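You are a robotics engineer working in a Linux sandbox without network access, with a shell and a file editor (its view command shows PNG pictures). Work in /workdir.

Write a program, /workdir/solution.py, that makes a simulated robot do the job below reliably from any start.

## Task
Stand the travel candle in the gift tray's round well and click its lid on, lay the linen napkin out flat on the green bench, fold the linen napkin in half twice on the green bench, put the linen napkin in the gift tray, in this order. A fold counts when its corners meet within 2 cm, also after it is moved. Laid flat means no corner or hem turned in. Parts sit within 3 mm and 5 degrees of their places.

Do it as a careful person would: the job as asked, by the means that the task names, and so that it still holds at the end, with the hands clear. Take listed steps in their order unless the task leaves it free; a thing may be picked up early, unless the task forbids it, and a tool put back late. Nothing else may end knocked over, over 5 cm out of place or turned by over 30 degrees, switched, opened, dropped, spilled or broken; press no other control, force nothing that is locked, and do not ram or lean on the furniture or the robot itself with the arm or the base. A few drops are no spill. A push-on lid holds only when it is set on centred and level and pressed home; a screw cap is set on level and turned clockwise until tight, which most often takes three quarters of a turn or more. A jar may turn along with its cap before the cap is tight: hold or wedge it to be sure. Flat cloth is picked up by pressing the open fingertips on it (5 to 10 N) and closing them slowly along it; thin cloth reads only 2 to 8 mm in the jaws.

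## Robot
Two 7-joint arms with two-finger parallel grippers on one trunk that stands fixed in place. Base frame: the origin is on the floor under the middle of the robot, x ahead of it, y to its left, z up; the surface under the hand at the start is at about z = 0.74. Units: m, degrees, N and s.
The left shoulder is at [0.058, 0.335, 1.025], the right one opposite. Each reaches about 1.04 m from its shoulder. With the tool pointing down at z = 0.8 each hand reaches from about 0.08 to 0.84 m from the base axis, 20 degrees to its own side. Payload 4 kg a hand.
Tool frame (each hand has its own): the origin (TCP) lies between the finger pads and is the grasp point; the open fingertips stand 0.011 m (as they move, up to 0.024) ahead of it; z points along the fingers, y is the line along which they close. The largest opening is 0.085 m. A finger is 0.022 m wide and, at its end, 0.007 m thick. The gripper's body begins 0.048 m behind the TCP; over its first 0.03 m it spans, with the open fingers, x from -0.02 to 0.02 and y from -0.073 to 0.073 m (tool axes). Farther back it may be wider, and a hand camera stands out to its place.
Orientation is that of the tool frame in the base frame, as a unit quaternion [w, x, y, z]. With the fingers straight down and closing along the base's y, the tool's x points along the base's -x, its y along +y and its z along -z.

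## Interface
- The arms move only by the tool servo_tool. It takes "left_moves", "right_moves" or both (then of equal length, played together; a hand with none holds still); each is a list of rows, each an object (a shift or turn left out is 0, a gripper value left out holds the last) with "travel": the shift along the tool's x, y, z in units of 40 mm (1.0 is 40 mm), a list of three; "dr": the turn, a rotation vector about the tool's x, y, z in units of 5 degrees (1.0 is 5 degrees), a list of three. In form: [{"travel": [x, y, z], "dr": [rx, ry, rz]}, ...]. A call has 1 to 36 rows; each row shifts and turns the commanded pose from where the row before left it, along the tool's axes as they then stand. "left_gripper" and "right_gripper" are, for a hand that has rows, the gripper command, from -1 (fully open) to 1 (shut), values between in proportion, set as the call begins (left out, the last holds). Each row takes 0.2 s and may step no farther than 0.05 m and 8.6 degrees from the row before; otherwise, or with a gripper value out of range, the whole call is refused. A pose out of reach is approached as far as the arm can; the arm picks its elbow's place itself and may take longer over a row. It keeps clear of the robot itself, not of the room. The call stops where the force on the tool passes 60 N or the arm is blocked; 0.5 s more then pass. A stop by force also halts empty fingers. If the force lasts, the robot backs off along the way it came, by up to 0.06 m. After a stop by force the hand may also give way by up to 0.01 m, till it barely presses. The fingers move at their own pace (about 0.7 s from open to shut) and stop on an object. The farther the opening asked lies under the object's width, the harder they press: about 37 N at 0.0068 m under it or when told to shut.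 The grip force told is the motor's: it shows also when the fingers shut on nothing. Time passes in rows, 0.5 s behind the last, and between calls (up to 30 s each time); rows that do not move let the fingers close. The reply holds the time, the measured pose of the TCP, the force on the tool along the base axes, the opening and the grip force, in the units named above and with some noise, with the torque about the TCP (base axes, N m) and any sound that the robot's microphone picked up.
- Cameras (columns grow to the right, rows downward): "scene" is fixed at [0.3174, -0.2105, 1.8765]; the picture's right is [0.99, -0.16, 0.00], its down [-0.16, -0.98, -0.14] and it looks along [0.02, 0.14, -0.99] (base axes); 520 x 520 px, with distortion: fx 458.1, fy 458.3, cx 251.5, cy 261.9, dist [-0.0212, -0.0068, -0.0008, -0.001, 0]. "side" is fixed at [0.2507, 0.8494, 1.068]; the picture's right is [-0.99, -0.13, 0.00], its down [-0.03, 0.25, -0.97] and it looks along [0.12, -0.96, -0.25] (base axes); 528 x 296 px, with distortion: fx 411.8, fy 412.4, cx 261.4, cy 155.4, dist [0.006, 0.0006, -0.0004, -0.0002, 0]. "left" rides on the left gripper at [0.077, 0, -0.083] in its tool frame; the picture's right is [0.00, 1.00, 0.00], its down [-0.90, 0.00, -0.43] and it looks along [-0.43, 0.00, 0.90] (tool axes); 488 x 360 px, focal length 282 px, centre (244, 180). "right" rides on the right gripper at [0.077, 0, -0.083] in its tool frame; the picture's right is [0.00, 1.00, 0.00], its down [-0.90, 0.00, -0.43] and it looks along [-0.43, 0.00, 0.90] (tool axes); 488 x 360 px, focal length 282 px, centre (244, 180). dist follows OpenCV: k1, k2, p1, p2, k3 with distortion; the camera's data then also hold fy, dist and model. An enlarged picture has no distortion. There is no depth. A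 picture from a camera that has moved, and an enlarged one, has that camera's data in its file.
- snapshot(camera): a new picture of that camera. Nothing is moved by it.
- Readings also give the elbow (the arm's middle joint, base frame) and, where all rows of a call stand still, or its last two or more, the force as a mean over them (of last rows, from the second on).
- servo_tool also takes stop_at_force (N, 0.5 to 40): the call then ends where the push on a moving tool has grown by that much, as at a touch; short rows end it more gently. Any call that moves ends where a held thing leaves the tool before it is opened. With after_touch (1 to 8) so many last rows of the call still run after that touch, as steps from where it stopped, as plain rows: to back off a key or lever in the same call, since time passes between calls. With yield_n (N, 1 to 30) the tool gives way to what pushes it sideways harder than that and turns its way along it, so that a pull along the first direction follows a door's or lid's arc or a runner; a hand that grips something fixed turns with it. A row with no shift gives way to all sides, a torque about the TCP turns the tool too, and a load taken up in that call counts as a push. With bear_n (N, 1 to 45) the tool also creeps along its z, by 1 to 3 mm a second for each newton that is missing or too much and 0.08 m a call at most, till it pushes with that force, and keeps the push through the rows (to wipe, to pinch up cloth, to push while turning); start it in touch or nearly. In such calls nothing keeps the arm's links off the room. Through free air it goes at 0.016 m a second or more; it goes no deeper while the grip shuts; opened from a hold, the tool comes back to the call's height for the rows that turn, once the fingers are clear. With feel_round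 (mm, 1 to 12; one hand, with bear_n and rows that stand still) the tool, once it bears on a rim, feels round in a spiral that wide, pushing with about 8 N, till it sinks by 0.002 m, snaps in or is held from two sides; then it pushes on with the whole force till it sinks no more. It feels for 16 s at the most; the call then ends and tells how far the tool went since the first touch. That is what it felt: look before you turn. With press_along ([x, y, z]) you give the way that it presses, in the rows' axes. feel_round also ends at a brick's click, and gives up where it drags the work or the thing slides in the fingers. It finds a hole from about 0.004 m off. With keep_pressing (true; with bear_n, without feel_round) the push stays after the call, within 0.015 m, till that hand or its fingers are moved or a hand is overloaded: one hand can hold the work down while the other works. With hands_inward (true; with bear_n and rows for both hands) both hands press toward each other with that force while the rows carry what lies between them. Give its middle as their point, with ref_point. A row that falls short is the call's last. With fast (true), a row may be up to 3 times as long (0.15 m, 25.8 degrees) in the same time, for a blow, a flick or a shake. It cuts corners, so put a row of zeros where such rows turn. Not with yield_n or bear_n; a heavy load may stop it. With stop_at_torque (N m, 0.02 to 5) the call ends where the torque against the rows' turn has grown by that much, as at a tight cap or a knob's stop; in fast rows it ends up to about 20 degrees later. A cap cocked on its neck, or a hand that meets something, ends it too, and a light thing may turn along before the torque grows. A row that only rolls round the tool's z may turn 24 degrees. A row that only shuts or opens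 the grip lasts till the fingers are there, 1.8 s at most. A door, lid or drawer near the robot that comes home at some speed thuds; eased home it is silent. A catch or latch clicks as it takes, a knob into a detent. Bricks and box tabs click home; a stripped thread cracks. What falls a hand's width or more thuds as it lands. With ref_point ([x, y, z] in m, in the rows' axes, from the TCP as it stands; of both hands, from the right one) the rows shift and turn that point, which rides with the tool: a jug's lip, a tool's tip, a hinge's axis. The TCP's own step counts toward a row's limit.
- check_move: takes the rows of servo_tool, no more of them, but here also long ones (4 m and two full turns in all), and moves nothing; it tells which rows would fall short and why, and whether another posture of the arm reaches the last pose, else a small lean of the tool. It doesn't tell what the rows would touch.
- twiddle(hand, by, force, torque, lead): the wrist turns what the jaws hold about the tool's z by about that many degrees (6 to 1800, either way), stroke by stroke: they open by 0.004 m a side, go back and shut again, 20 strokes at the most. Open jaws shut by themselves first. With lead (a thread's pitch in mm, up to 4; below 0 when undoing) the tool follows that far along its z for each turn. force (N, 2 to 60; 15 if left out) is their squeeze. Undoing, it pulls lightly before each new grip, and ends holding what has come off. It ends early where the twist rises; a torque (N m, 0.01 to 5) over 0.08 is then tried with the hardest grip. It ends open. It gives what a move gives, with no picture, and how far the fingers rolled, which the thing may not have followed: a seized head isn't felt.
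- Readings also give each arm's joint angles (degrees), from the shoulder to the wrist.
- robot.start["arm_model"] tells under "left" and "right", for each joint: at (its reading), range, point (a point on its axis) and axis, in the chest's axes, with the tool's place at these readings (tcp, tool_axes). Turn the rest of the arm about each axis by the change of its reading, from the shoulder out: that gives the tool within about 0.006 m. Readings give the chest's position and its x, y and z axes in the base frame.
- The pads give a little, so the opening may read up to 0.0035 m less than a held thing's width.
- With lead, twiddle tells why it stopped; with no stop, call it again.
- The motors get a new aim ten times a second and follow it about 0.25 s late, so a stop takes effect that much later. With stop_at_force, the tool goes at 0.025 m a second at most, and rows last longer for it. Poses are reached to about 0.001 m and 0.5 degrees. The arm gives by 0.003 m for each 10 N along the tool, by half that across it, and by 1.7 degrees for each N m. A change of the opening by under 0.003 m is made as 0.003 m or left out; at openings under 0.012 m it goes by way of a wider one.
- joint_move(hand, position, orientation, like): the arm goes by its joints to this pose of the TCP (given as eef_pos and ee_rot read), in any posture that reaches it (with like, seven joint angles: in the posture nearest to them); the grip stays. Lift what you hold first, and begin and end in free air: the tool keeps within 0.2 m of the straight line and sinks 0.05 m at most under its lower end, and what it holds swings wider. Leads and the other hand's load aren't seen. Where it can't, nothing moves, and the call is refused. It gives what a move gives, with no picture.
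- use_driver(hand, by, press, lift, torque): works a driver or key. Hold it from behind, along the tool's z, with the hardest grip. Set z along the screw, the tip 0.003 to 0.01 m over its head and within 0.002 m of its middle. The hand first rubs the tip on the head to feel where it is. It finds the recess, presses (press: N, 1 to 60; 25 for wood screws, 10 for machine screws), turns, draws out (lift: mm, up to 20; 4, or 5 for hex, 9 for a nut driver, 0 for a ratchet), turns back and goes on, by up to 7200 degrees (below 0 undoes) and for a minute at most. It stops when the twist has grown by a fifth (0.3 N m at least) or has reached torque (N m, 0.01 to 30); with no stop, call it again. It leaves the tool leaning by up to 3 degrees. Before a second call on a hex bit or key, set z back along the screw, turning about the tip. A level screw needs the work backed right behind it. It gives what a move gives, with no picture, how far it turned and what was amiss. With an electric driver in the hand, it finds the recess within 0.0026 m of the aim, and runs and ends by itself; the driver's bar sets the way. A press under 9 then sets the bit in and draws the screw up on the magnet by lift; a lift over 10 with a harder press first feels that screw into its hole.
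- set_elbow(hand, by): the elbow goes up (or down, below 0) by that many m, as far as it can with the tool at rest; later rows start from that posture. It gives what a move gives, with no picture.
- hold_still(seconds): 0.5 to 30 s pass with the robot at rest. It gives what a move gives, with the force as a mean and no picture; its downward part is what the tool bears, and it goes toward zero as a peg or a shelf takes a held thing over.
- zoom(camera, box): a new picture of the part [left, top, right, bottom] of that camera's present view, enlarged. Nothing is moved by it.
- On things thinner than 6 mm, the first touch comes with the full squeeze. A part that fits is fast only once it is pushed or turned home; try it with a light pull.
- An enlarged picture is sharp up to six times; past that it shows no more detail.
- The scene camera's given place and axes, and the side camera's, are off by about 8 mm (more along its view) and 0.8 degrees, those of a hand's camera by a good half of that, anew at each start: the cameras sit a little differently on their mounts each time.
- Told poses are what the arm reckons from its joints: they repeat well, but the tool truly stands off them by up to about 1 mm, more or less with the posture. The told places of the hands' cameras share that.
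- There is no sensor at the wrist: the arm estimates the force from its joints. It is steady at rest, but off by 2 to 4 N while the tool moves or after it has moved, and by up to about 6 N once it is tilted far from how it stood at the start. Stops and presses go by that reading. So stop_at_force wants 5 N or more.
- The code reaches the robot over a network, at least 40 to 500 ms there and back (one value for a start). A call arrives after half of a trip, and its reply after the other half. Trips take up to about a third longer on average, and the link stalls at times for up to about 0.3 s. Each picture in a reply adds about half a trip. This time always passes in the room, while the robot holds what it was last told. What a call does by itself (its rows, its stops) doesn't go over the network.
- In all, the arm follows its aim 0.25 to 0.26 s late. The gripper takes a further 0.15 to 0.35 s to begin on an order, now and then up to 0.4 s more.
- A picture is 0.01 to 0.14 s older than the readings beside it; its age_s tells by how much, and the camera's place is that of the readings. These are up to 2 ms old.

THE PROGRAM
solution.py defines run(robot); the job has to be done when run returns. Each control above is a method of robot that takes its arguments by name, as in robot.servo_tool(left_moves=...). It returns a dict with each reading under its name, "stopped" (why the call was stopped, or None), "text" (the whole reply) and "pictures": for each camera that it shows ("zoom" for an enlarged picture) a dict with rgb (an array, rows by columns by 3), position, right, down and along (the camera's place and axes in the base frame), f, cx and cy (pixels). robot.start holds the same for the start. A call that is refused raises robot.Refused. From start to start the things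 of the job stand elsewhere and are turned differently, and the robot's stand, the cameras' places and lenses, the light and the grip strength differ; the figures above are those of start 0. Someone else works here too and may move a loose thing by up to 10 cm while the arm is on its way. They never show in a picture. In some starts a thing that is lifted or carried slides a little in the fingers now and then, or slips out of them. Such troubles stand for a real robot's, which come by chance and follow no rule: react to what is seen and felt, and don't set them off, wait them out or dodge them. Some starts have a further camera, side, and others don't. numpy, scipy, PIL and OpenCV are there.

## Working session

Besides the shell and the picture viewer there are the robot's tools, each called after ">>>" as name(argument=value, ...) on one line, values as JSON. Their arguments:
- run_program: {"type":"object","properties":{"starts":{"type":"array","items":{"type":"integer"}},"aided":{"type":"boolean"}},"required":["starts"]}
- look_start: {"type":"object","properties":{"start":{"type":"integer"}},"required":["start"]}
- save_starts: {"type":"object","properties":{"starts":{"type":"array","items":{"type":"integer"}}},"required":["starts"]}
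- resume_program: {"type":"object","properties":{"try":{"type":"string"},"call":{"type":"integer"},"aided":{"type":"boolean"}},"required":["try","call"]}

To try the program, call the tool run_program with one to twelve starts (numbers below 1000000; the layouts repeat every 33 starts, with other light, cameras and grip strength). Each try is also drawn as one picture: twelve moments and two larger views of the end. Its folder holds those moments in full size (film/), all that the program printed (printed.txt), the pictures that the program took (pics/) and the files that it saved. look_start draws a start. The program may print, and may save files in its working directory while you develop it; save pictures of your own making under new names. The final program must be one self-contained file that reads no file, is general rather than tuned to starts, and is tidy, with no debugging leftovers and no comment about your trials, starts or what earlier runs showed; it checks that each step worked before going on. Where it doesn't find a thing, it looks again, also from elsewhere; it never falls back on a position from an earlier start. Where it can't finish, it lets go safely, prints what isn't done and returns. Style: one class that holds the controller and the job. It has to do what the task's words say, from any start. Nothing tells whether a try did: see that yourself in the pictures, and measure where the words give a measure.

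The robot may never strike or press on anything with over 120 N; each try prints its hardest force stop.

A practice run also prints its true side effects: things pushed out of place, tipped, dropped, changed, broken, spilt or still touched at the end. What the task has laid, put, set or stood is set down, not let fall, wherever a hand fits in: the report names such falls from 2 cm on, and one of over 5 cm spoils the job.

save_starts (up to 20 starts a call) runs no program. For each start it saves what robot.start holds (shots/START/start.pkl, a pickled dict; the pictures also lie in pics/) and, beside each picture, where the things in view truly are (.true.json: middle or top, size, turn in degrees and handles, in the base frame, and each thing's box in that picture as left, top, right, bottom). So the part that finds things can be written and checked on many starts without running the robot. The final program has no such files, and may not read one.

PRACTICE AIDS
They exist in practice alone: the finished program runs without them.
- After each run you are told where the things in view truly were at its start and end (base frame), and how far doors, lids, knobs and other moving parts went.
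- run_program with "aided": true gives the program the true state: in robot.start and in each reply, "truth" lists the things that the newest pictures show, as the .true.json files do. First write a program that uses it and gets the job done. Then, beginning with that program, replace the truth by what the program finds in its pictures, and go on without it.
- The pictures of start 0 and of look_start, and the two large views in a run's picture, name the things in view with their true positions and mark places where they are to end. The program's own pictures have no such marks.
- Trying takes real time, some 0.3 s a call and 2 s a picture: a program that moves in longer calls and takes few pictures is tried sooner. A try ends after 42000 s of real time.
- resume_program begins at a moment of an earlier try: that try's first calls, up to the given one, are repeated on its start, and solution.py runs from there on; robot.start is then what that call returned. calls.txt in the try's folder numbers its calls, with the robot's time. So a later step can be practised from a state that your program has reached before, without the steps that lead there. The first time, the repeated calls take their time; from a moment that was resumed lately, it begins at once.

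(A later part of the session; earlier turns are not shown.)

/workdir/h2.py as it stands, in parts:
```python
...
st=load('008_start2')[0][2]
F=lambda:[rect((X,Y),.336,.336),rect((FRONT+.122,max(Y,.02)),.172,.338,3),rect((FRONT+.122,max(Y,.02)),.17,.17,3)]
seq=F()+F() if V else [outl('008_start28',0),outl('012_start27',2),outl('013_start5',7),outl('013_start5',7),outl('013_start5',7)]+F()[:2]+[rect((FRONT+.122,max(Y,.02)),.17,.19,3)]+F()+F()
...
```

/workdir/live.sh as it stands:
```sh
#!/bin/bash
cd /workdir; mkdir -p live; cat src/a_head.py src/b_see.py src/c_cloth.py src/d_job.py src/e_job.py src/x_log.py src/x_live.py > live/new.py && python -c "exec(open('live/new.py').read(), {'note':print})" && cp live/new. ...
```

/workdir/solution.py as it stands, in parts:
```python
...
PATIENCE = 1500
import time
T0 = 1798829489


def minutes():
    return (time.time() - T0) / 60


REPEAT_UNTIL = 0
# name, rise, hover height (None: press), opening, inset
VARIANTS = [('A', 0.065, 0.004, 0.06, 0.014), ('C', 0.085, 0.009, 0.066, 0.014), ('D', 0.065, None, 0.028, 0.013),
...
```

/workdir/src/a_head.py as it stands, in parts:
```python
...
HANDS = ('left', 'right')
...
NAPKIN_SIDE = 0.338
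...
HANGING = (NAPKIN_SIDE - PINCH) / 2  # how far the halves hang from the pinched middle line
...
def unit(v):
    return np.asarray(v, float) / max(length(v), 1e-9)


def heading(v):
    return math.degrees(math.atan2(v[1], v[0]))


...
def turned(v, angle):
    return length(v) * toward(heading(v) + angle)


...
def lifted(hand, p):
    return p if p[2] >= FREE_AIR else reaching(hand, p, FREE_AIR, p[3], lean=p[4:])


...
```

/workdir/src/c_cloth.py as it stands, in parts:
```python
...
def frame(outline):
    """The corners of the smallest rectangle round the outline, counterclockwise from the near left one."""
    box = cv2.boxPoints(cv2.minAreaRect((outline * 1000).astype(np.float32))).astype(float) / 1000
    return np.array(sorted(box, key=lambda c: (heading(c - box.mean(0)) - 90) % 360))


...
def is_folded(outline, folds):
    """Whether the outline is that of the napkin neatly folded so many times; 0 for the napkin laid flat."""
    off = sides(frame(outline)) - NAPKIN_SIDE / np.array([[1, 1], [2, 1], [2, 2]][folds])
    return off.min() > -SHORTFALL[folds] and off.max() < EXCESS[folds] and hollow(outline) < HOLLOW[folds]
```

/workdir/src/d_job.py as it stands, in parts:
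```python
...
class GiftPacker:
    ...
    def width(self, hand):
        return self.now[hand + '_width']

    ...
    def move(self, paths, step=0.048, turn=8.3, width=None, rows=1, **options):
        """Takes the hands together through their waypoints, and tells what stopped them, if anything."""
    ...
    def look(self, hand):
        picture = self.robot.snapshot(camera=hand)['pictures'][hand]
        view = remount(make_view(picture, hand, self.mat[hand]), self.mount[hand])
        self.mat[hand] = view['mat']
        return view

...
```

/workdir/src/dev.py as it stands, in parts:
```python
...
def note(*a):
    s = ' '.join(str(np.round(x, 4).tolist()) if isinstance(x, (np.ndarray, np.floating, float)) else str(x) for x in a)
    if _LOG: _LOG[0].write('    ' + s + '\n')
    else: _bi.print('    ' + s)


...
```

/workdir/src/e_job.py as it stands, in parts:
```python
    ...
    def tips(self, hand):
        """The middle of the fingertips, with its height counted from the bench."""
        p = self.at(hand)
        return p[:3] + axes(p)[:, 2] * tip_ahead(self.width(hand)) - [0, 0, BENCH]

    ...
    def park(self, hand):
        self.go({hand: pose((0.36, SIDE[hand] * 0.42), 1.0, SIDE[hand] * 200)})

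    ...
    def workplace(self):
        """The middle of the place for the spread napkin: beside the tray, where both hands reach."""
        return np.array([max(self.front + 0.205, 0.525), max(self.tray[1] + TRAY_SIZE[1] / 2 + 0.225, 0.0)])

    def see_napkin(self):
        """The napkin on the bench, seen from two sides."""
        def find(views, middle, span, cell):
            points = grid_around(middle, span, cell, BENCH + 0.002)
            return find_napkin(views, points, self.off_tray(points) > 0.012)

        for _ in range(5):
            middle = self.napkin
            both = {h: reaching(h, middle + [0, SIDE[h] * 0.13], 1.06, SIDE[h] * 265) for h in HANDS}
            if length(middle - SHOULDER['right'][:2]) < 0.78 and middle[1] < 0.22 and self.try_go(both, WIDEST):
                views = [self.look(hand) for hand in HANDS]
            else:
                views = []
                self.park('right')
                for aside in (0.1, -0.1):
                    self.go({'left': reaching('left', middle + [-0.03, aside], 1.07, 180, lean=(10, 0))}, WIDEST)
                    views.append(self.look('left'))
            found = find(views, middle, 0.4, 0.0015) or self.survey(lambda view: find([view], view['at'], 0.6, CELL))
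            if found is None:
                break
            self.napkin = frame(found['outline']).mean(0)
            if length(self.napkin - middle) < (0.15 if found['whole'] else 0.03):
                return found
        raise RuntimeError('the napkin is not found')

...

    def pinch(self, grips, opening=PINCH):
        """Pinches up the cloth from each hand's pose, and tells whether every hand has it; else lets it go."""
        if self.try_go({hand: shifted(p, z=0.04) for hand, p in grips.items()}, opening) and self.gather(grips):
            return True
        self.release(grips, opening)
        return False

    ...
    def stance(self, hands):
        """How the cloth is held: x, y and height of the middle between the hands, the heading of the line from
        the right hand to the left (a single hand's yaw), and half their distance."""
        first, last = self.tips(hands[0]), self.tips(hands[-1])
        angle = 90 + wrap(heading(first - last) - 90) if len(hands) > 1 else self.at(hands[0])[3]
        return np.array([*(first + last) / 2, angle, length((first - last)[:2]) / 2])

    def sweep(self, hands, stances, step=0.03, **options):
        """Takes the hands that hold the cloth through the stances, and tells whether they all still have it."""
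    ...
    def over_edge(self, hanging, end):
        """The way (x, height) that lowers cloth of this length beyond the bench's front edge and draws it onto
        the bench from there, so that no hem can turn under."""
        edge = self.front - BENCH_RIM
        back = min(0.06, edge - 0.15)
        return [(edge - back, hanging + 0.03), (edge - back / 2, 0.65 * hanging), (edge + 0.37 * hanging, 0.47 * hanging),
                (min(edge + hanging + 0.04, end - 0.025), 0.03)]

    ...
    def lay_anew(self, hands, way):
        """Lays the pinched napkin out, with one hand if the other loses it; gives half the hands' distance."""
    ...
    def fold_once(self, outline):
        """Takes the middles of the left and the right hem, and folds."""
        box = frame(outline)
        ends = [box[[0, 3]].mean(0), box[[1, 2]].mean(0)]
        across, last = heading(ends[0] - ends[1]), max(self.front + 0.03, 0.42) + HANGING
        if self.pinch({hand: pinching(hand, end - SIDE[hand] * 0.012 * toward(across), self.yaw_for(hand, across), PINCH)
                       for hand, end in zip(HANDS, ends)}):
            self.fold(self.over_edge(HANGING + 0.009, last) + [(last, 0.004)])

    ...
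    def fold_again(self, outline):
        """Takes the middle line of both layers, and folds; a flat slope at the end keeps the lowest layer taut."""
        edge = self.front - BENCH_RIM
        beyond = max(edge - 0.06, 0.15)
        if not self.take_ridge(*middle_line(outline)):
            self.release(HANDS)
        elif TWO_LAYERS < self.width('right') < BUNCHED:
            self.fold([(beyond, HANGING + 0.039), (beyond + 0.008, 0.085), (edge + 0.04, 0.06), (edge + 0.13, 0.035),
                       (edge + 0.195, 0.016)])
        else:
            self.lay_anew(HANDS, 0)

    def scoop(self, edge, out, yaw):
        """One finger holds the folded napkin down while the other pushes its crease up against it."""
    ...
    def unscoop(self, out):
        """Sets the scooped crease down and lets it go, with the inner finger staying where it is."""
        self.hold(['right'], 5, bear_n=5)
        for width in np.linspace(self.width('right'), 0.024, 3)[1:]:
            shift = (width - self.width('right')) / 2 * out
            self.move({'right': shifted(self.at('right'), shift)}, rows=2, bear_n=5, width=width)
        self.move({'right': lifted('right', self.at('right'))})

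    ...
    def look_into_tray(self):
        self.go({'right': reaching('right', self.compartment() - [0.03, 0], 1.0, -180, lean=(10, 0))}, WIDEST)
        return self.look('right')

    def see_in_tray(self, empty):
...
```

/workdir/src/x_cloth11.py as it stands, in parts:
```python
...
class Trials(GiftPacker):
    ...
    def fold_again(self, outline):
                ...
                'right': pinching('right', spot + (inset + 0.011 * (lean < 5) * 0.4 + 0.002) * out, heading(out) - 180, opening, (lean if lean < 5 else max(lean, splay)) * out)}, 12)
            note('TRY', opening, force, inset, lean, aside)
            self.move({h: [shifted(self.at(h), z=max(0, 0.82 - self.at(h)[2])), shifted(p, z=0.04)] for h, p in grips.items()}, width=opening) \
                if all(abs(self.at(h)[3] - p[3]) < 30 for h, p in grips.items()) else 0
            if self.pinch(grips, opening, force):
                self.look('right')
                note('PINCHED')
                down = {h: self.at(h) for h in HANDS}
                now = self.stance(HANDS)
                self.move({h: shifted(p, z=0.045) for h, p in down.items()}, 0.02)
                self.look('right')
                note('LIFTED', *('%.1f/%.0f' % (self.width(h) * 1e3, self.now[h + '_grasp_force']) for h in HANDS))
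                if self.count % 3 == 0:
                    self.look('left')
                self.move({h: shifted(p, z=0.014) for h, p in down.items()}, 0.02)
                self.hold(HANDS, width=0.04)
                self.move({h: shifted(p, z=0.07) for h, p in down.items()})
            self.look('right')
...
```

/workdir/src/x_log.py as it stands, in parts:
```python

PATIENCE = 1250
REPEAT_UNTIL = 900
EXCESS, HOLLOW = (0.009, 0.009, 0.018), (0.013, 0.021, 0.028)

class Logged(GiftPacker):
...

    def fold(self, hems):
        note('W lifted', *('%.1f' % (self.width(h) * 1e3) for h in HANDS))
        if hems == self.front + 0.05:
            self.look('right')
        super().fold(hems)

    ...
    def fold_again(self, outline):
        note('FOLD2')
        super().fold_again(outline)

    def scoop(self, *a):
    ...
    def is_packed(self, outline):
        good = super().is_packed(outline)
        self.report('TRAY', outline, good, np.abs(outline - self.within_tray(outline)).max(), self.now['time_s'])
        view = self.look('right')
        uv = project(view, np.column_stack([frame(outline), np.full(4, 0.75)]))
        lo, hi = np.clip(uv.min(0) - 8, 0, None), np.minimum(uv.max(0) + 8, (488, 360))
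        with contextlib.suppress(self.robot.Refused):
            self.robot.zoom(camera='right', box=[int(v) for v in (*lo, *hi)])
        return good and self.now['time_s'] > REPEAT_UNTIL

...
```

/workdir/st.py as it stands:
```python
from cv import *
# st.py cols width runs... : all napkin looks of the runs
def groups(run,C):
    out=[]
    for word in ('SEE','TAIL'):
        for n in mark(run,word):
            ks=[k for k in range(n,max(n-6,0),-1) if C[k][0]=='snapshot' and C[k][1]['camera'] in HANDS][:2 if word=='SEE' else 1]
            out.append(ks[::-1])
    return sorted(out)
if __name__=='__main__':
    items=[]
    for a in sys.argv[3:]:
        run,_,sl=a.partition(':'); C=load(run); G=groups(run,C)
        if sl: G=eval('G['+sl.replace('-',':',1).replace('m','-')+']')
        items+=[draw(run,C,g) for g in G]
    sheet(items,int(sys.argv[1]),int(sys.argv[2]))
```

View /workdir/v/m.png

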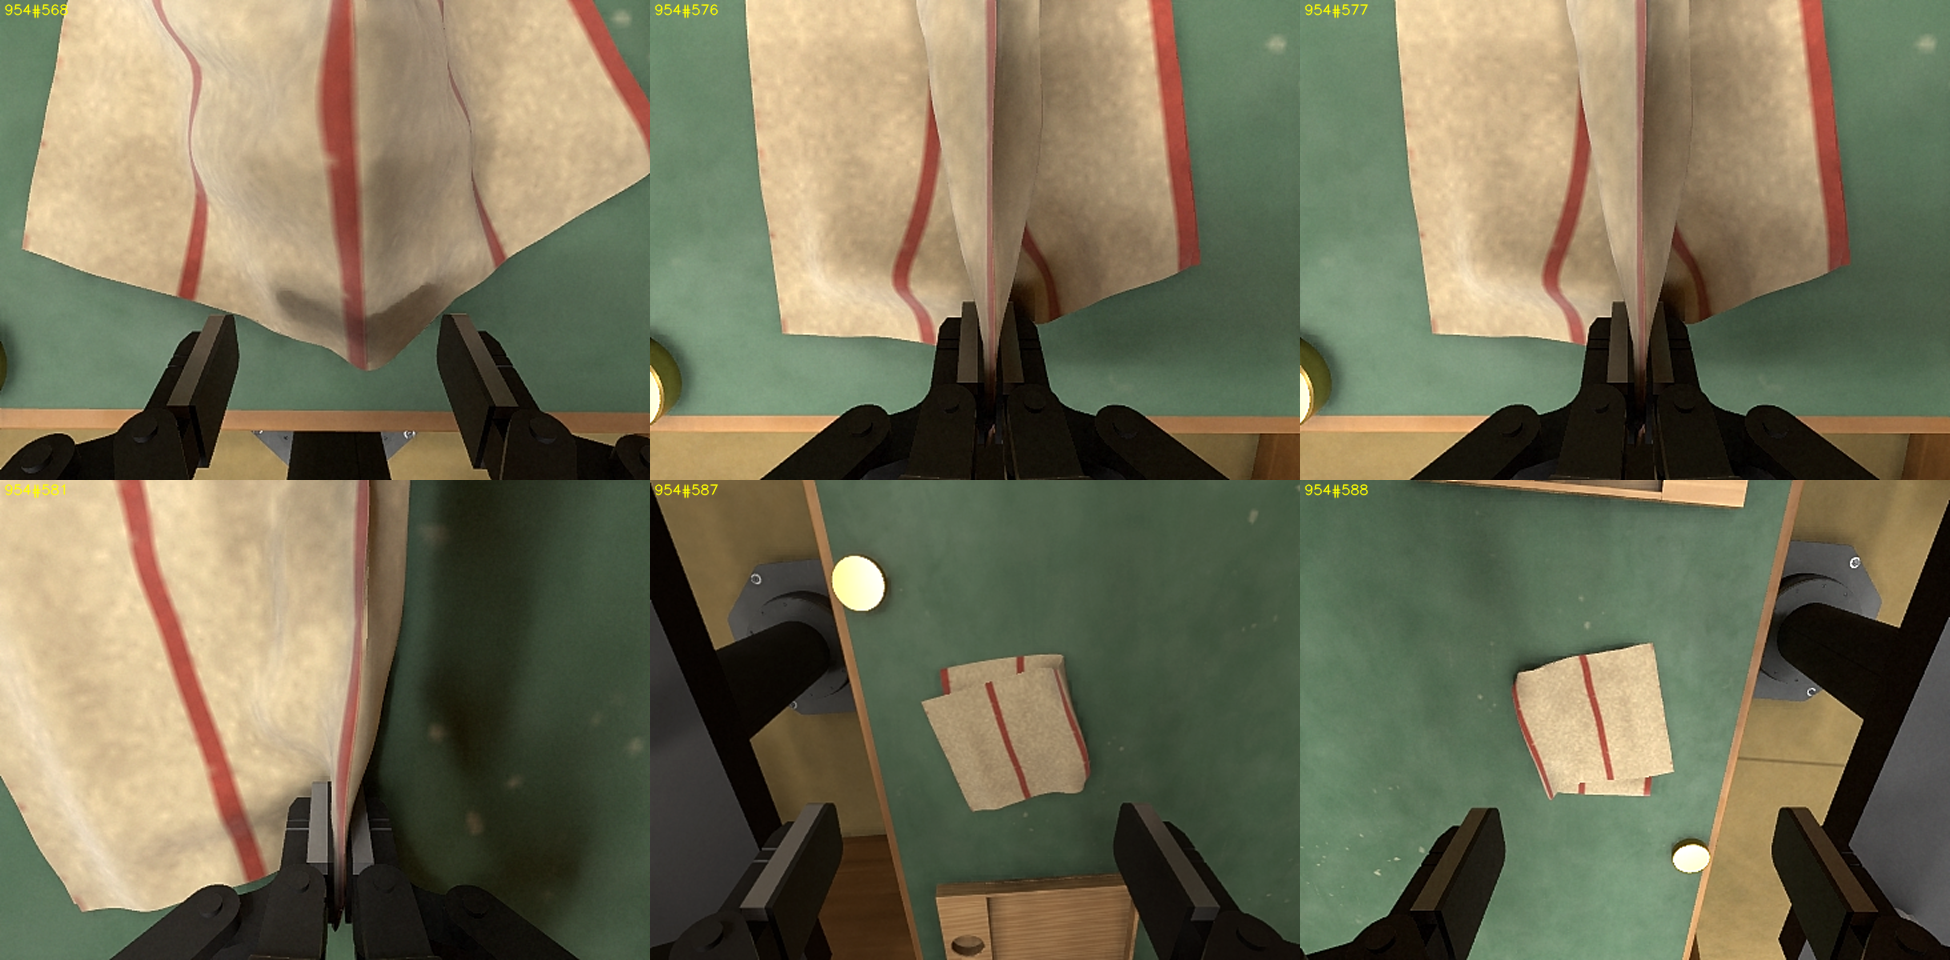

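```bash
cd /workdir; python - <<'E'
s=open('src/x_log.py').read()
s=s.replace('''PATIENCE = 1250
REPEAT_UNTIL = 900
''','''import time
PATIENCE = 2400
T0 = __T0__


def minutes():
    return (time.time() - T0) / 60


''')
s=s.replace('''    def see_napkin(self):
        found = super().see_napkin()
''','''    def see_napkin(self):
        global PATIENCE
        note('MINUTES', minutes())
        if minutes() > 85:
            PATIENCE = 0
        found = super().see_napkin()
''')
a=s.index('    def fold(self, hems):'); b=s.index('    def pinch(self')
s=s[:a]+'''    second, count = False, None

    def mark(self, tag):
        self.look('right')
        note('MARK', tag)

    def fold_once(self, outline):
        self.second = False
        super().fold_once(outline)

    def fold(self, way):
        note('W lifted', *('%.1f' % (self.width(h) * 1e3) for h in HANDS))
        if not self.second:
            return super().fold(way)
        self.count = int(self.now['time_s'] * 10) if self.count is None else self.count + 1
        if self.count % 2:
            way = way + [(way[-1][0] + 0.02, 0.008)]
        self.mark('lifted')
        now, y = self.stance(HANDS), max(self.workplace()[1], 0.02)
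        half, (end, height) = now[4] - 0.002, way[-1]
        lift = [(*now[:2], 0.1, now[3], half), (now[0] - 0.04, now[1], HANGING + 0.034, now[3], half)]
        path = [(x, y, z, 90, half) for x, z in way]
        ok = self.sweep(HANDS, lift, 0.025) and self.sweep(HANDS, path[:1], 0.025)
        self.mark('hanging')
        ok = ok and self.sweep(HANDS, path[1:4], 0.018)
        self.mark('z35')
        for p in path[4:]:
            ok = ok and self.sweep(HANDS, [p], 0.018)
            self.mark('z%.0f' % (p[2] * 1e3))
        if ok:
            self.sweep(HANDS, [(end + 0.03 + height / 2, *path[-1][1:])], 0.007, width=0.035)
            self.move({hand: lifted(hand, self.at(hand)) for hand in HANDS})
            self.napkin, self.laid = np.array([end - HANGING + NAPKIN_SIDE / 4, y]), 0
        else:
            self.lay_anew(HANDS, 0)

    def put_in_tray(self, outline):
        self.park('left')
        box = frame(outline)
        out = turned(unit(box[3] - box[2]), -90)
        edge = outline[np.linalg.norm(outline - box[2:].mean(0), axis=1).argmin()]
        yaw = heading(out) - 90
        if Logged.scoop(self, edge, out, yaw):
            at = self.tips('right')[:2]
            self.sweep(['right'], [(*(at + s * out), z, yaw, 0) for s, z in ((-0.012, 0.055),)], 0.012)
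            self.mark('raised')
            self.sweep(['right'], [(*(at + s * out), z, yaw, 0) for s, z in ((0.005, 0.028), (0.025, 0.014), (0.03, 0.013))], 0.012)
        self.unscoop(out)
        self.napkin = self.napkin + 0.03 * out
        outline = self.see_napkin()['outline']
        note('SQUARED')
        return is_folded(outline, 2) and super().put_in_tray(outline)

'''+s[b:]
s=s.replace('''        note('FOLD2')
''','''        note('FOLD2')
        self.second = True
''')
s=s.replace("return good and self.now['time_s'] > REPEAT_UNTIL","return good and (minutes() > 66 or self.now['time_s'] > 1900)")
s=s.replace('''        self.look('right')
        note('W scoop', got)''','''        self.mark('scooped')
        note('W scoop', got)''').replace('''        self.look('right')
        super().unscoop(out)''','''        self.mark('drawn')
        super().unscoop(out)''')
open('src/x_log.py','w').write(s)
E
cat > build.sh <<'E'
#!/bin/bash
# build.sh [extra...] : development build
cd /workdir; cat src/a_head.py src/b_see.py src/c_cloth.py src/d_job.py src/e_job.py ${1:-src/x_run.py} src/dev.py | sed "s/__T0__/$(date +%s)/" > solution.py; python -c "import ast;ast.parse(open('solution.py').read())"
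E
./build.sh src/x_log.py
sed -i 's/rect((FRONT+.122,max(Y,.02)),.17,.17,3)\]$/rect((FRONT+.14,max(Y,.02)),.17,.17,12),rect((FRONT+.17,max(Y,.02)),.17,.17,12)]/' h2.py
python h2.py 0.204 -0.34 1 1 | cut -c1-230 | sed -n 1,110p
```

```text
    mount {'left': array([0., 0., 0., 0., 0., 0.]), 'right': array([0., 0., 0., 0., 0., 0.])} front 0.204
    lid at 0 well [0.284, -0.34]
    VARIANT 0.204 tray [0.395, -0.34] [-1.0, 0.0]
    MINUTES 0.0201
    SEE
    STATE [334, 334] h1 a0.112 None None []
    FLAT 
{'left': 2, 'right': 2, 'leftG': -0.08, 'rightG': -0.08} [  0.524   0.154   0.807 270.      0.      0.   ] [   0.524   -0.156    0.807 -270.       0.      -0.   ] gap 0.186
{'left': 2, 'right': 2} [  0.524   0.154   0.773 270.      0.      0.   ] [   0.524   -0.156    0.773 -270.       0.      -0.   ] gap 0.186
{'left': 1, 'right': 1} [  0.524   0.154   0.767 270.      0.      0.   ] [   0.524   -0.156    0.767 -270.       0.      -0.   ] gap 0.186
{'left': 6, 'right': 6, 'bear_n': 8} [  0.524   0.154   0.767 270.      0.      0.   ] [   0.524   -0.156    0.767 -270.       0.      -0.   ] gap 0.186
{'left': 2, 'right': 2, 'bear_n': 8, 'leftG': 0.88, 'rightG': 0.88} [  0.524   0.154   0.767 270.      0.      0.   ] [   0.524   -0.156    0.767 -270.       0.      -0.   ] gap 0.186
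{'left': 1, 'right': 1, 'leftG': 1.0, 'rightG': 1.0} [  0.524   0.154   0.767 270.      0.      0.   ] [   0.524   -0.156    0.767 -270.       0.      -0.   ] gap 0.186
    W 4.0/20 4.0/20
    W lifted 4.0 4.0
{'left': 8, 'right': 8} [  0.484   0.152   0.944 270.      0.      0.   ] [   0.484   -0.154    0.944 -270.       0.      -0.   ] gap 0.182
{'left': 13, 'right': 13} [  0.162   0.173   0.946 270.    -29.474  -0.   ] [   0.162   -0.133    0.946 -270.     -29.474   -0.   ] gap 0.182
{'left': 27, 'right': 27} [  0.566   0.173   0.768 270.      0.     -0.   ] [   0.566   -0.133    0.768 -270.       0.       0.   ] gap 0.182
{'left': 5, 'right': 5, 'leftG': 0.18, 'rightG': 0.18} [  0.598   0.173   0.768 270.      0.     -0.   ] [   0.598   -0.133    0.768 -270.       0.       0.   ] gap 0.182
{'left': 3, 'right': 3} [  0.598   0.173   0.89  270.      0.     -0.   ] [   0.598   -0.133    0.89  -270.       0.       0.   ] gap 0.182
    MINUTES 0.021
    SEE
    STATE [172, 338] h2 a0.057 None None []
    FOLD2
{'left': 2, 'right': 2, 'leftG': -0.08, 'rightG': -0.08} [  0.393   0.024   0.809 182.99  -11.984  -0.626] [   0.235    0.015    0.811 -177.01    18.974    0.991] gap 0.071
{'left': 2} [  0.393   0.024   0.775 182.99  -11.984  -0.626] gap 0.078
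{'left': 1} [  0.393   0.024   0.769 182.99  -11.984  -0.626] gap 0.080
{'left': 6, 'bear_n': 8} [  0.393   0.024   0.769 182.99  -11.984  -0.626] gap 0.080
{'left': 2, 'bear_n': 8, 'leftG': 0.88} [  0.393   0.024   0.769 182.99  -11.984  -0.626] gap 0.080
{'left': 1, 'leftG': 1.0} [  0.393   0.024   0.769 182.99  -11.984  -0.626] gap 0.080
    W 4.0/20
{'left': 7} [  0.353   0.021   0.854 182.99  -11.984  -0.626] gap 0.036
{'right': 1, 'rightG': -0.55} [   0.235    0.015    0.811 -177.01    18.974    0.991] gap 0.036
{'right': 4} [   0.247    0.016    0.776 -177.01    18.974    0.991] gap 0.025
{'right': 1, 'rightG': 0.06} [   0.247    0.016    0.776 -177.01    18.974    0.991] gap 0.025
{'right': 1, 'rightG': 0.48} [   0.247    0.016    0.776 -177.01    18.974    0.991] gap 0.025
{'right': 1, 'rightG': 0.81} [   0.247    0.016    0.776 -177.01    18.974    0.991] gap 0.025
{'right': 1, 'rightG': 1.0} [   0.247    0.016    0.776 -177.01    18.974    0.991] gap 0.025
    W 4.0/20
{'left': 4, 'right': 4} [  0.393   0.024   0.819 182.99  -11.984  -0.626] [   0.249    0.016    0.818 -177.01    11.984    0.626] gap 0.042
    W lifted 4.0 4.0
    MARK lifted
{'left': 6, 'right': 6} [  0.353   0.023   0.947 182.99  -15.282  -0.522] [   0.214    0.016    0.945 -177.01     4.691    0.522] gap 0.029
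{'left': 15, 'right': 15} [  0.162   0.089   0.948 270.    -29.474 -10.   ] [  0.162  -0.049   0.948 -90.    -29.474  10.   ] gap 0.025
    MARK hanging
{'left': 15, 'right': 15} [  0.32    0.089   0.801 270.      0.    -10.   ] [  0.32   -0.049   0.801 -90.      0.     10.   ] gap 0.029
    MARK z35
{'left': 4, 'right': 4} [  0.385   0.089   0.782 270.     -0.    -10.   ] [  0.385  -0.049   0.782 -90.      0.     10.   ] gap 0.029
    MARK z16
{'left': 6, 'right': 6, 'leftG': 0.18, 'rightG': 0.18} [  0.423   0.089   0.782 270.     -0.    -10.   ] [  0.423  -0.049   0.782 -90.      0.     10.   ] gap 0.029
{'left': 3, 'right': 3} [  0.423   0.089   0.89  270.     -0.    -10.   ] [  0.423  -0.049   0.89  -90.      0.     10.   ] gap 0.029
    MINUTES 0.0218
    SEE
    STATE [169, 169] h2 a0.028 None None []
{'right': 2, 'rightG': 0.08} [  0.418   0.036   0.808 -78.004  -3.424  -0.727] gap 0.250
{'right': 2} [  0.418   0.036   0.78  -78.004  -3.424  -0.727] gap 0.255
{'right': 2} [  0.418   0.036   0.77  -78.004  -3.424  -0.727] gap 0.255
{'right': 7, 'bear_n': 8} [  0.418   0.036   0.77  -78.004  -3.424  -0.727] gap 0.255
{'right': 2, 'bear_n': 8, 'rightG': 0.27} [  0.414   0.035   0.77  -78.004  -3.424  -0.727] gap 0.255
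{'right': 2, 'bear_n': 8, 'rightG': 0.44} [  0.41    0.035   0.77  -78.004  -3.424  -0.727] gap 0.255
{'right': 2, 'bear_n': 8, 'rightG': 0.6} [  0.407   0.034   0.77  -78.004  -3.424  -0.727] gap 0.255
{'right': 2, 'bear_n': 8, 'rightG': 0.88} [  0.403   0.033   0.77  -78.004  -3.424  -0.727] gap 0.255
{'right': 1, 'rightG': 1.0} [  0.403   0.033   0.77  -78.004  -3.424  -0.727] gap 0.255
    W 4.0/20
    MARK scooped
    W scoop True
{'right': 5} [  0.389   0.03    0.82  -78.004   0.      0.   ] gap 0.244
    MARK raised
{'right': 6} [  0.431   0.039   0.778 -78.004   0.      0.   ] gap 0.255
    MARK drawn
{'right': 5, 'bear_n': 5} [  0.431   0.039   0.778 -78.004   0.      0.   ] gap 0.255
{'right': 2, 'bear_n': 5, 'rightG': 0.67} [  0.435   0.04    0.778 -78.004   0.      0.   ] gap 0.255
{'right': 2, 'bear_n': 5, 'rightG': 0.44} [  0.44    0.041   0.778 -78.004   0.      0.   ] gap 0.255
{'right': 3} [  0.44    0.041   0.89  -78.004   0.      0.   ] gap 0.219
    MINUTES 0.0221
    SEE
    STATE [169, 169] h2 a0.028 None None []
    SQUARED
{'right': 1, 'rightG': -1.0} [   0.398   -0.34     1.    -180.      10.       0.   ] gap 0.559
{'right': 2, 'rightG': 0.08} [  0.448   0.036   0.808 -78.004  -3.424  -0.727] gap 0.255
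{'right': 2} [  0.448   0.036   0.78  -78.004  -3.424  -0.727] gap 0.262
{'right': 2} [  0.448   0.036   0.77  -78.004  -3.424  -0.727] gap 0.261
{'right': 7, 'bear_n': 8} [  0.448   0.036   0.77  -78.004  -3.424  -0.727] gap 0.261
{'right': 2, 'bear_n': 8, 'rightG': 0.27} [  0.444   0.035   0.77  -78.004  -3.424  -0.727] gap 0.261
{'right': 2, 'bear_n': 8, 'rightG': 0.44} [  0.44    0.035   0.77  -78.004  -3.424  -0.727] gap 0.261
{'right': 2, 'bear_n': 8, 'rightG': 0.6} [  0.437   0.034   0.77  -78.004  -3.424  -0.727] gap 0.261
{'right': 2, 'bear_n': 8, 'rightG': 0.88} [  0.433   0.033   0.77  -78.004  -3.424  -0.727] gap 0.261
{'right': 1, 'rightG': 1.0} [  0.433   0.033   0.77  -78.004  -3.424  -0.727] gap 0.261
    W 4.0/20
    MARK scooped
    W scoop True
{'right': 20} [   0.428   -0.219    0.82  -180.       0.       0.   ] gap 0.514
{'right': 13} [   0.428   -0.398    0.778 -180.       0.       0.   ] gap 0.632
    MARK drawn
{'right': 5, 'bear_n': 5} [   0.428   -0.398    0.778 -180.       0.       0.   ] gap 0.632
{'right': 2, 'bear_n': 5, 'rightG': 0.67} [   0.428   -0.404    0.778 -180.       0.       0.   ] gap 0.635
{'right': 2, 'bear_n': 5, 'rightG': 0.44} [   0.428   -0.409    0.778 -180.       0.       0.   ] gap 0.638
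{'right': 3} [   0.428   -0.409    0.89  -180.       0.       0.   ] gap 0.598
{'right': 1, 'rightG': -1.0} [   0.398   -0.34     1.    -180.      10.       0.   ] gap 0.559
    TRAY [168, 168] h1 a0.028 None None [] True 0.0 63.0
    FIX unfold
{'right': 2, 'rightG': -0.08} [   0.372   -0.284    0.814 -135.       0.       0.   ] gap 0.545
{'right': 2} [   0.372   -0.284    0.78  -135.       0.       0.   ] gap 0.552
{'right': 1} [   0.372   -0.284    0.774 -135.       0.       0.   ] gap 0.553
{'right': 6, 'bear_n': 8} [   0.372   -0.284    0.774 -135.       0.       0.   ] gap 0.553
{'right': 2, 'bear_n': 8, 'rightG': 0.88} [   0.372   -0.284    0.774 -135.       0.       0.   ] gap 0.553
{'right': 1, 'rightG': 1.0} [   0.372   -0.284    0.774 -135.       0.       0.   ] gap 0.553
    W 4.0/20
{'right': 17} [   0.282    0.       1.145 -135.      -5.526    0.   ] gap 0.249
{'right': 1} [   0.282   -0.       1.175 -135.      -5.526    0.   ] gap 0.241
```

```bash
cd /workdir; python h2.py 0.454 -0.30 1 1 | cut -c1-200 | sed -n '24,82p' | grep -v "^    W"; python h2.py 0.304 -0.24 0 1 | tail -5; ./build.sh src/x_log.py
```

```text
    FOLD2
{'left': 2, 'right': 2, 'leftG': -0.08, 'rightG': -0.08} [  0.642   0.039   0.809 182.99   -9.986  -0.522] [   0.485    0.031    0.811 -177.01    18.974    0.991] gap 0.040
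{'left': 2} [  0.642   0.039   0.775 182.99   -9.986  -0.522] gap 0.035
{'left': 1} [  0.642   0.039   0.769 182.99   -9.986  -0.522] gap 0.035
{'left': 6, 'bear_n': 8} [  0.642   0.039   0.769 182.99   -9.986  -0.522] gap 0.035
{'left': 2, 'bear_n': 8, 'leftG': 0.88} [  0.642   0.039   0.769 182.99   -9.986  -0.522] gap 0.035
{'left': 1, 'leftG': 1.0} [  0.642   0.039   0.769 182.99   -9.986  -0.522] gap 0.035
{'left': 7} [  0.602   0.037   0.854 182.99   -9.986  -0.522] gap 0.031
{'right': 1, 'rightG': -0.55} [   0.485    0.031    0.811 -177.01    18.974    0.991] gap 0.031
{'right': 4} [   0.497    0.032    0.776 -177.01    18.974    0.991] gap 0.023
{'right': 1, 'rightG': 0.06} [   0.497    0.032    0.776 -177.01    18.974    0.991] gap 0.023
{'right': 1, 'rightG': 0.48} [   0.497    0.032    0.776 -177.01    18.974    0.991] gap 0.023
{'right': 1, 'rightG': 0.81} [   0.497    0.032    0.776 -177.01    18.974    0.991] gap 0.023
{'right': 1, 'rightG': 1.0} [   0.497    0.032    0.776 -177.01    18.974    0.991] gap 0.023
{'left': 4, 'right': 4} [  0.642   0.039   0.819 182.99   -9.986  -0.522] [   0.499    0.032    0.818 -177.01    11.984    0.626] gap 0.007
    MARK lifted
{'left': 6, 'right': 6} [  0.601   0.04    0.946 182.99  -13.105  -1.212] [   0.46     0.032    0.946 -177.01    13.981    0.73 ] gap 0.017
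{'left': 13, 'right': 13} [  0.38    0.105   0.951 269.999   0.    -10.   ] [  0.38   -0.033   0.951 -90.001   0.     10.   ] gap 0.029
    MARK hanging
{'left': 17, 'right': 17} [  0.57    0.105   0.801 269.999  -0.    -10.   ] [  0.57   -0.033   0.801 -90.001   0.     10.   ] gap 0.029
    MARK z35
{'left': 4, 'right': 4} [  0.635   0.105   0.782 269.999  -0.    -10.   ] [  0.635  -0.033   0.782 -90.001   0.     10.   ] gap 0.029
    MARK z16
{'left': 6, 'right': 6, 'leftG': 0.18, 'rightG': 0.18} [  0.673   0.105   0.782 269.999  -0.    -10.   ] [  0.673  -0.033   0.782 -90.001   0.     10.   ] gap 0.029
{'left': 3, 'right': 3} [  0.673   0.105   0.89  269.999  -0.    -10.   ] [  0.673  -0.033   0.89  -90.001   0.     10.   ] gap 0.029
    MINUTES 0.2012
    SEE
    STATE [169, 169] h2 a0.028 None None []
{'right': 2, 'rightG': 0.08} [  0.668   0.053   0.81  -78.004  -7.58   18.836] gap 0.353
{'right': 2} [  0.668   0.053   0.782 -78.004  -7.58   18.836] gap 0.363
{'right': 2} [  0.668   0.053   0.772 -78.004  -7.58   18.836] gap 0.367
{'right': 7, 'bear_n': 8} [  0.668   0.053   0.772 -78.004  -7.58   18.836] gap 0.367
{'right': 2, 'bear_n': 8, 'rightG': 0.27} [  0.664   0.052   0.772 -78.004  -7.58   18.836] gap 0.365
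{'right': 2, 'bear_n': 8, 'rightG': 0.44} [  0.66    0.051   0.772 -78.004  -7.58   18.836] gap 0.363
{'right': 2, 'bear_n': 8, 'rightG': 0.6} [  0.657   0.051   0.772 -78.004  -7.58   18.836] gap 0.362
{'right': 2, 'bear_n': 8, 'rightG': 0.88} [  0.653   0.05    0.772 -78.004  -7.58   18.836] gap 0.360
{'right': 1, 'rightG': 1.0} [  0.653   0.05    0.772 -78.004  -7.58   18.836] gap 0.360
    MARK scooped
{'right': 6} [  0.638   0.055   0.82  -78.004  -0.      0.   ] gap 0.303
    MARK raised
{'right': 6} [  0.677   0.062   0.778 -78.004   5.048   3.243] gap 0.332
    MARK drawn
{'right': 5, 'bear_n': 5} [  0.677   0.062   0.778 -78.004   5.048   3.243] gap 0.332
{'right': 2, 'bear_n': 5, 'rightG': 0.67} [  0.681   0.063   0.778 -78.004   5.048   3.243] gap 0.333
{'right': 2, 'bear_n': 5, 'rightG': 0.44} [  0.686   0.064   0.778 -78.004   5.048   3.243] gap 0.335
{'right': 3} [  0.686   0.064   0.89  -78.004   9.268   5.925] gap 0.299
    MINUTES 0.2016
    SEE
    STATE [169, 169] h2 a0.028 None None []
    SQUARED
{'right': 1, 'rightG': -1.0} [   0.648   -0.3      1.    -180.      10.       0.   ] gap 0.576
{'right': 2, 'rightG': 0.08} [  0.702   0.03    0.8   -78.004 -17.972  67.744] gap 0.484
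{'right': 2} [  0.702   0.03    0.772 -78.004 -17.972  67.744] gap 0.495
{'right': 2} [  0.702   0.03    0.762 -78.004 -17.972  67.744] gap 0.499
    FIX unfold
    W 4.0/20
    half 0
    MINUTES 0.2601
end
```

```bash
cd /workdir; for f in runs/02[0-4]_*; do n=${f##*start}; echo "$((n%33)) $(grep -o 'VARIANT.*' $f/log.txt | head -1)"; done | sort -k3,3n -k1,1n | awk 'NF>3' | cut -c1-90
```

```text
4 VARIANT 0.206 tray [0.397, -0.4354] [-1.0, 0.0084]
2 VARIANT 0.208 tray [0.3974, -0.4855] [-1.0, -0.0]
2 VARIANT 0.208 tray [0.3984, -0.484] [-1.0, -0.0]
2 VARIANT 0.208 tray [0.4, -0.4849] [-1.0, -0.0]
12 VARIANT 0.208 tray [0.3996, -0.3852] [-1.0, -0.0]
12 VARIANT 0.21 tray [0.3988, -0.3846] [-1.0, -0.0]
12 VARIANT 0.21 tray [0.4011, -0.3854] [-1.0, -0.0]
0 VARIANT 0.258 tray [0.4479, -0.4364] [-1.0, -0.0]
0 VARIANT 0.258 tray [0.4496, -0.4366] [-1.0, -0.0]
8 VARIANT 0.258 tray [0.4486, -0.3362] [-1.0, -0.0]
8 VARIANT 0.258 tray [0.4513, -0.3363] [-1.0, -0.0]
13 VARIANT 0.258 tray [0.4489, -0.435] [-1.0, -0.0]
15 VARIANT 0.258 tray [0.4478, -0.5363] [-1.0, -0.0]
20 VARIANT 0.258 tray [0.451, -0.4853] [-1.0, -0.0]
25 VARIANT 0.258 tray [0.4489, -0.4348] [-1.0, -0.0]
32 VARIANT 0.258 tray [0.4483, -0.4356] [-1.0, -0.0]
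32 VARIANT 0.258 tray [0.4499, -0.4357] [-1.0, -0.0]
3 VARIANT 0.308 tray [0.4984, -0.3859] [-1.0, -0.0]
3 VARIANT 0.308 tray [0.4989, -0.3842] [-1.0, -0.0]
3 VARIANT 0.308 tray [0.4996, -0.3865] [-1.0, -0.0]
6 VARIANT 0.308 tray [0.4989, -0.3844] [-1.0, -0.0]
6 VARIANT 0.308 tray [0.4997, -0.3847] [-1.0, -0.0]
9 VARIANT 0.308 tray [0.4981, -0.384] [-1.0, -0.0]
11 VARIANT 0.308 tray [0.4988, -0.4354] [-1.0, -0.0]
11 VARIANT 0.308 tray [0.5005, -0.4355] [-1.0, -0.0]
23 VARIANT 0.308 tray [0.4999, -0.3359] [-1.0, -0.0]
26 VARIANT 0.308 tray [0.4977, -0.1834] [-1.0, -0.0]
26 VARIANT 0.308 tray [0.4994, -0.186] [-1.0, -0.0]
27 VARIANT 0.308 tray [0.4981, -0.3847] [-1.0, -0.0]
27 VARIANT 0.308 tray [0.4991, -0.3852] [-1.0, -0.0]
10 VARIANT 0.356 tray [0.5476, -0.5363] [-1.0, -0.0]
22 VARIANT 0.356 tray [0.5476, -0.3363] [-1.0, -0.0]
30 VARIANT 0.356 tray [0.5487, -0.3362] [-1.0, -0.0]
5 VARIANT 0.358 tray [0.5491, -0.334] [-1.0, -0.0]
5 VARIANT 0.358 tray [0.5494, -0.3344] [-1.0, -0.0]
5 VARIANT 0.358 tray [0.5503, -0.3343] [-1.0, -0.0]
10 VARIANT 0.358 tray [0.5504, -0.5369] [-1.0, -0.0]
19 VARIANT 0.358 tray [0.5509, -0.4338] [-1.0, -0.0]
21 VARIANT 0.358 tray [0.5485, -0.4351] [-1.0, -0.0]
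21 VARIANT 0.358 tray [0.5487, -0.4347] [-1.0, -0.0]
24 VARIANT 0.358 tray [0.549, -0.3361] [-1.0, -0.0]
24 VARIANT 0.358 tray [0.5496, -0.3351] [-1.0, -0.0]
30 VARIANT 0.358 tray [0.55, -0.3364] [-1.0, -0.0]
14 VARIANT 0.406 tray [0.5983, -0.3842] [-1.0, -0.0]
17 VARIANT 0.406 tray [0.598, -0.388] [-1.0, -0.0]
7 VARIANT 0.408 tray [0.5994, -0.285] [-1.0, -0.0]
7 VARIANT 0.408 tray [0.5996, -0.2872] [-1.0, -0.0087]
14 VARIANT 0.408 tray [0.5983, -0.3856] [-1.0, -0.0]
16 VARIANT 0.408 tray [0.5999, -0.484] [-1.0, -0.0]
17 VARIANT 0.408 tray [0.5991, -0.3843] [-1.0, -0.0]
17 VARIANT 0.408 tray [0.6003, -0.386] [-1.0, -0.0]
18 VARIANT 0.408 tray [0.5992, -0.3856] [-1.0, -0.0]
7 VARIANT 0.41 tray [0.5996, -0.2857] [-1.0, -0.0]
16 VARIANT 0.41 tray [0.5991, -0.4855] [-1.0, -0.0]
1 VARIANT 0.456 tray [0.6483, -0.3358] [-1.0, -0.0]
1 VARIANT 0.458 tray [0.6467, -0.3304] [-0.9996, 0.027]
1 VARIANT 0.458 tray [0.6497, -0.3351] [-1.0, -0.0]
28 VARIANT 0.458 tray [0.6489, -0.3308] [-0.9998, 0.022]
28 VARIANT 0.458 tray [0.6495, -0.3355] [-1.0, -0.0]
28 VARIANT 0.458 tray [0.6498, -0.3353] [-1.0, -0.0]
```

```bash
cd /workdir; python - <<'E'
for f in ('src/e_job.py','src/x_log.py'):
    s=open(f).read()
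    s=s.replace("def fold(self, way):","def fold(self, way, y, angle):").replace("super().fold(way)","super().fold(way, y, angle)")
    s=s.replace("        now, y = self.stance(HANDS), max(self.workplace()[1], 0.02)\n","        now = self.stance(HANDS)\n")
    s=s.replace("path = [(x, y, z, 90, half) for x, z in way]","path = [(x, y, z, angle, half) for x, z in way]")
    s=s.replace("self.fold(self.over_edge(HANGING + 0.009, last) + [(last, 0.004)])","self.fold(self.over_edge(HANGING + 0.009, last) + [(last, 0.004)], max(self.workplace()[1], 0.02), 90)")
    s=s.replace("                       (edge + 0.195, 0.016)])","                       (edge + 0.195, 0.016)], self.workplace()[1] - 0.035, 80)")
    open(f,'w').write(s)
E
./build.sh src/x_log.py
sed -i 's/rect((FRONT+.14,max(Y,.02)),.17,.17,12),rect((FRONT+.17,max(Y,.02)),.17,.17,12)/rect((FRONT+.14,Y-.035),.17,.17,3),rect((FRONT+.17,Y-.035),.17,.17,3)/' h2.py
python h2.py 0.456 -0.335 1 1 | cut -c1-200 | sed -n '40,98p' | grep -v "^    W\|bear";  python h2.py 0.206 -0.435 1 1 | cut -c1-200 | sed -n '40,56p' | grep -v "^    W\|bear"; python h2.py 0.304 -0.185 0 1 | tail -3
```

```text
{'left': 4, 'right': 4} [  0.643   0.023   0.818 182.99   -7.989  -0.417] [   0.501    0.016    0.818 -177.01    11.984    0.626] gap 0.009
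    MARK lifted
{'left': 6, 'right': 6} [  0.603   0.024   0.946 182.99  -11.118  -1.126] [   0.463    0.016    0.946 -177.01    11.984    0.626] gap 0.012
{'left': 12, 'right': 12} [  0.394   0.034   0.951 259.999  -1.736  -9.848] [   0.37    -0.102    0.951 -100.001    1.736    9.848] gap 0.029
    MARK hanging
{'left': 17, 'right': 17} [  0.584   0.034   0.801 259.999  -1.736  -9.848] [   0.56    -0.102    0.801 -100.001    1.736    9.848] gap 0.029
    MARK z35
{'left': 4, 'right': 4} [  0.649   0.034   0.782 259.999  -1.736  -9.848] [   0.625   -0.102    0.782 -100.001    1.736    9.848] gap 0.029
    MARK z16
{'left': 6, 'right': 6, 'leftG': 0.18, 'rightG': 0.18} [  0.687   0.034   0.782 259.999  -1.736  -9.848] [   0.663   -0.102    0.782 -100.001    1.736    9.848] gap 0.029
{'left': 3, 'right': 3} [  0.687   0.034   0.89  259.999  -1.736  -9.848] [   0.663   -0.102    0.89  -100.001    1.736    9.848] gap 0.029
    MINUTES 0.0242
    SEE
    STATE [170, 170] h2 a0.028 None None []
{'right': 2, 'rightG': 0.08} [  0.671  -0.03    0.808 -86.987  -3.495  -0.184] gap 0.392
{'right': 2} [  0.671  -0.03    0.78  -86.987  -3.495  -0.184] gap 0.403
{'right': 2} [  0.671  -0.03    0.77  -86.987  -3.495  -0.184] gap 0.407
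{'right': 1, 'rightG': 1.0} [  0.656  -0.031   0.77  -86.987  -3.495  -0.184] gap 0.398
    MARK scooped
{'right': 5} [  0.642  -0.031   0.82  -86.987   0.      0.   ] gap 0.371
    MARK raised
{'right': 6} [  0.684  -0.029   0.778 -86.987   0.      0.   ] gap 0.408
    MARK drawn
{'right': 3} [  0.694  -0.029   0.89  -86.987   3.604   1.736] gap 0.378
    MINUTES 0.0245
    SEE
    STATE [170, 170] h2 a0.028 None None []
    SQUARED
{'right': 1, 'rightG': -1.0} [   0.65    -0.335    1.    -180.      10.       0.   ] gap 0.591
{'right': 2, 'rightG': 0.08} [  0.701  -0.024   0.81  -86.987  -4.073  10.801] gap 0.418
{'right': 2} [  0.701  -0.024   0.782 -86.987  -4.073  10.801] gap 0.427
{'right': 2} [  0.701  -0.024   0.772 -86.987  -4.073  10.801] gap 0.430
{'right': 1, 'rightG': 1.0} [  0.686  -0.025   0.772 -86.987  -4.073  10.801] gap 0.421
    MARK scooped
{'right': 17} [   0.68    -0.214    0.82  -180.      -0.       0.   ] gap 0.563
{'right': 13} [   0.68    -0.394    0.778 -180.      -0.       0.   ] gap 0.664
    MARK drawn
{'right': 3} [   0.68    -0.404    0.89  -180.      -0.       0.   ] gap 0.653
{'left': 4, 'right': 4} [  0.395   0.024   0.819 182.99  -11.984  -0.626] [   0.251    0.016    0.818 -177.01    11.984    0.626] gap 0.042
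    MARK lifted
{'left': 6, 'right': 6} [  0.354   0.023   0.947 182.99  -14.913  -0.522] [   0.216    0.016    0.945 -177.01     5.06     0.522] gap 0.029
{'left': 14, 'right': 14} [  0.174   0.033   0.948 260.    -31.21   -9.848] [   0.15    -0.103    0.947 -100.     -27.737    9.848] gap 0.026
    MARK hanging
{'left': 15, 'right': 15} [  0.334   0.033   0.801 260.     -1.736  -9.848] [   0.31    -0.103    0.801 -100.       1.736    9.848] gap 0.029
    MARK z35
{'left': 4, 'right': 4} [  0.399   0.033   0.782 260.     -1.736  -9.848] [   0.375   -0.103    0.782 -100.       1.736    9.848] gap 0.029
    MARK z16
{'left': 6, 'right': 6, 'leftG': 0.18, 'rightG': 0.18} [  0.437   0.033   0.782 260.     -1.736  -9.848] [   0.413   -0.103    0.782 -100.       1.736    9.848] gap 0.029
{'left': 3, 'right': 3} [  0.437   0.033   0.89  260.     -1.736  -9.848] [   0.413   -0.103    0.89  -100.       1.736    9.848] gap 0.029
    MINUTES 0.039
    SEE
    STATE [170, 170] h2 a0.028 None None []
{'right': 2, 'rightG': 0.08} [  0.421  -0.031   0.808 -86.987  -3.495  -0.184] gap 0.308
{'right': 2} [  0.421  -0.031   0.78  -86.987  -3.495  -0.184] gap 0.321
    half 0
    MINUTES 0.0969
end
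```

```bash
cd /workdir; ./build.sh src/x_log.py
```

```text
(no output)
```

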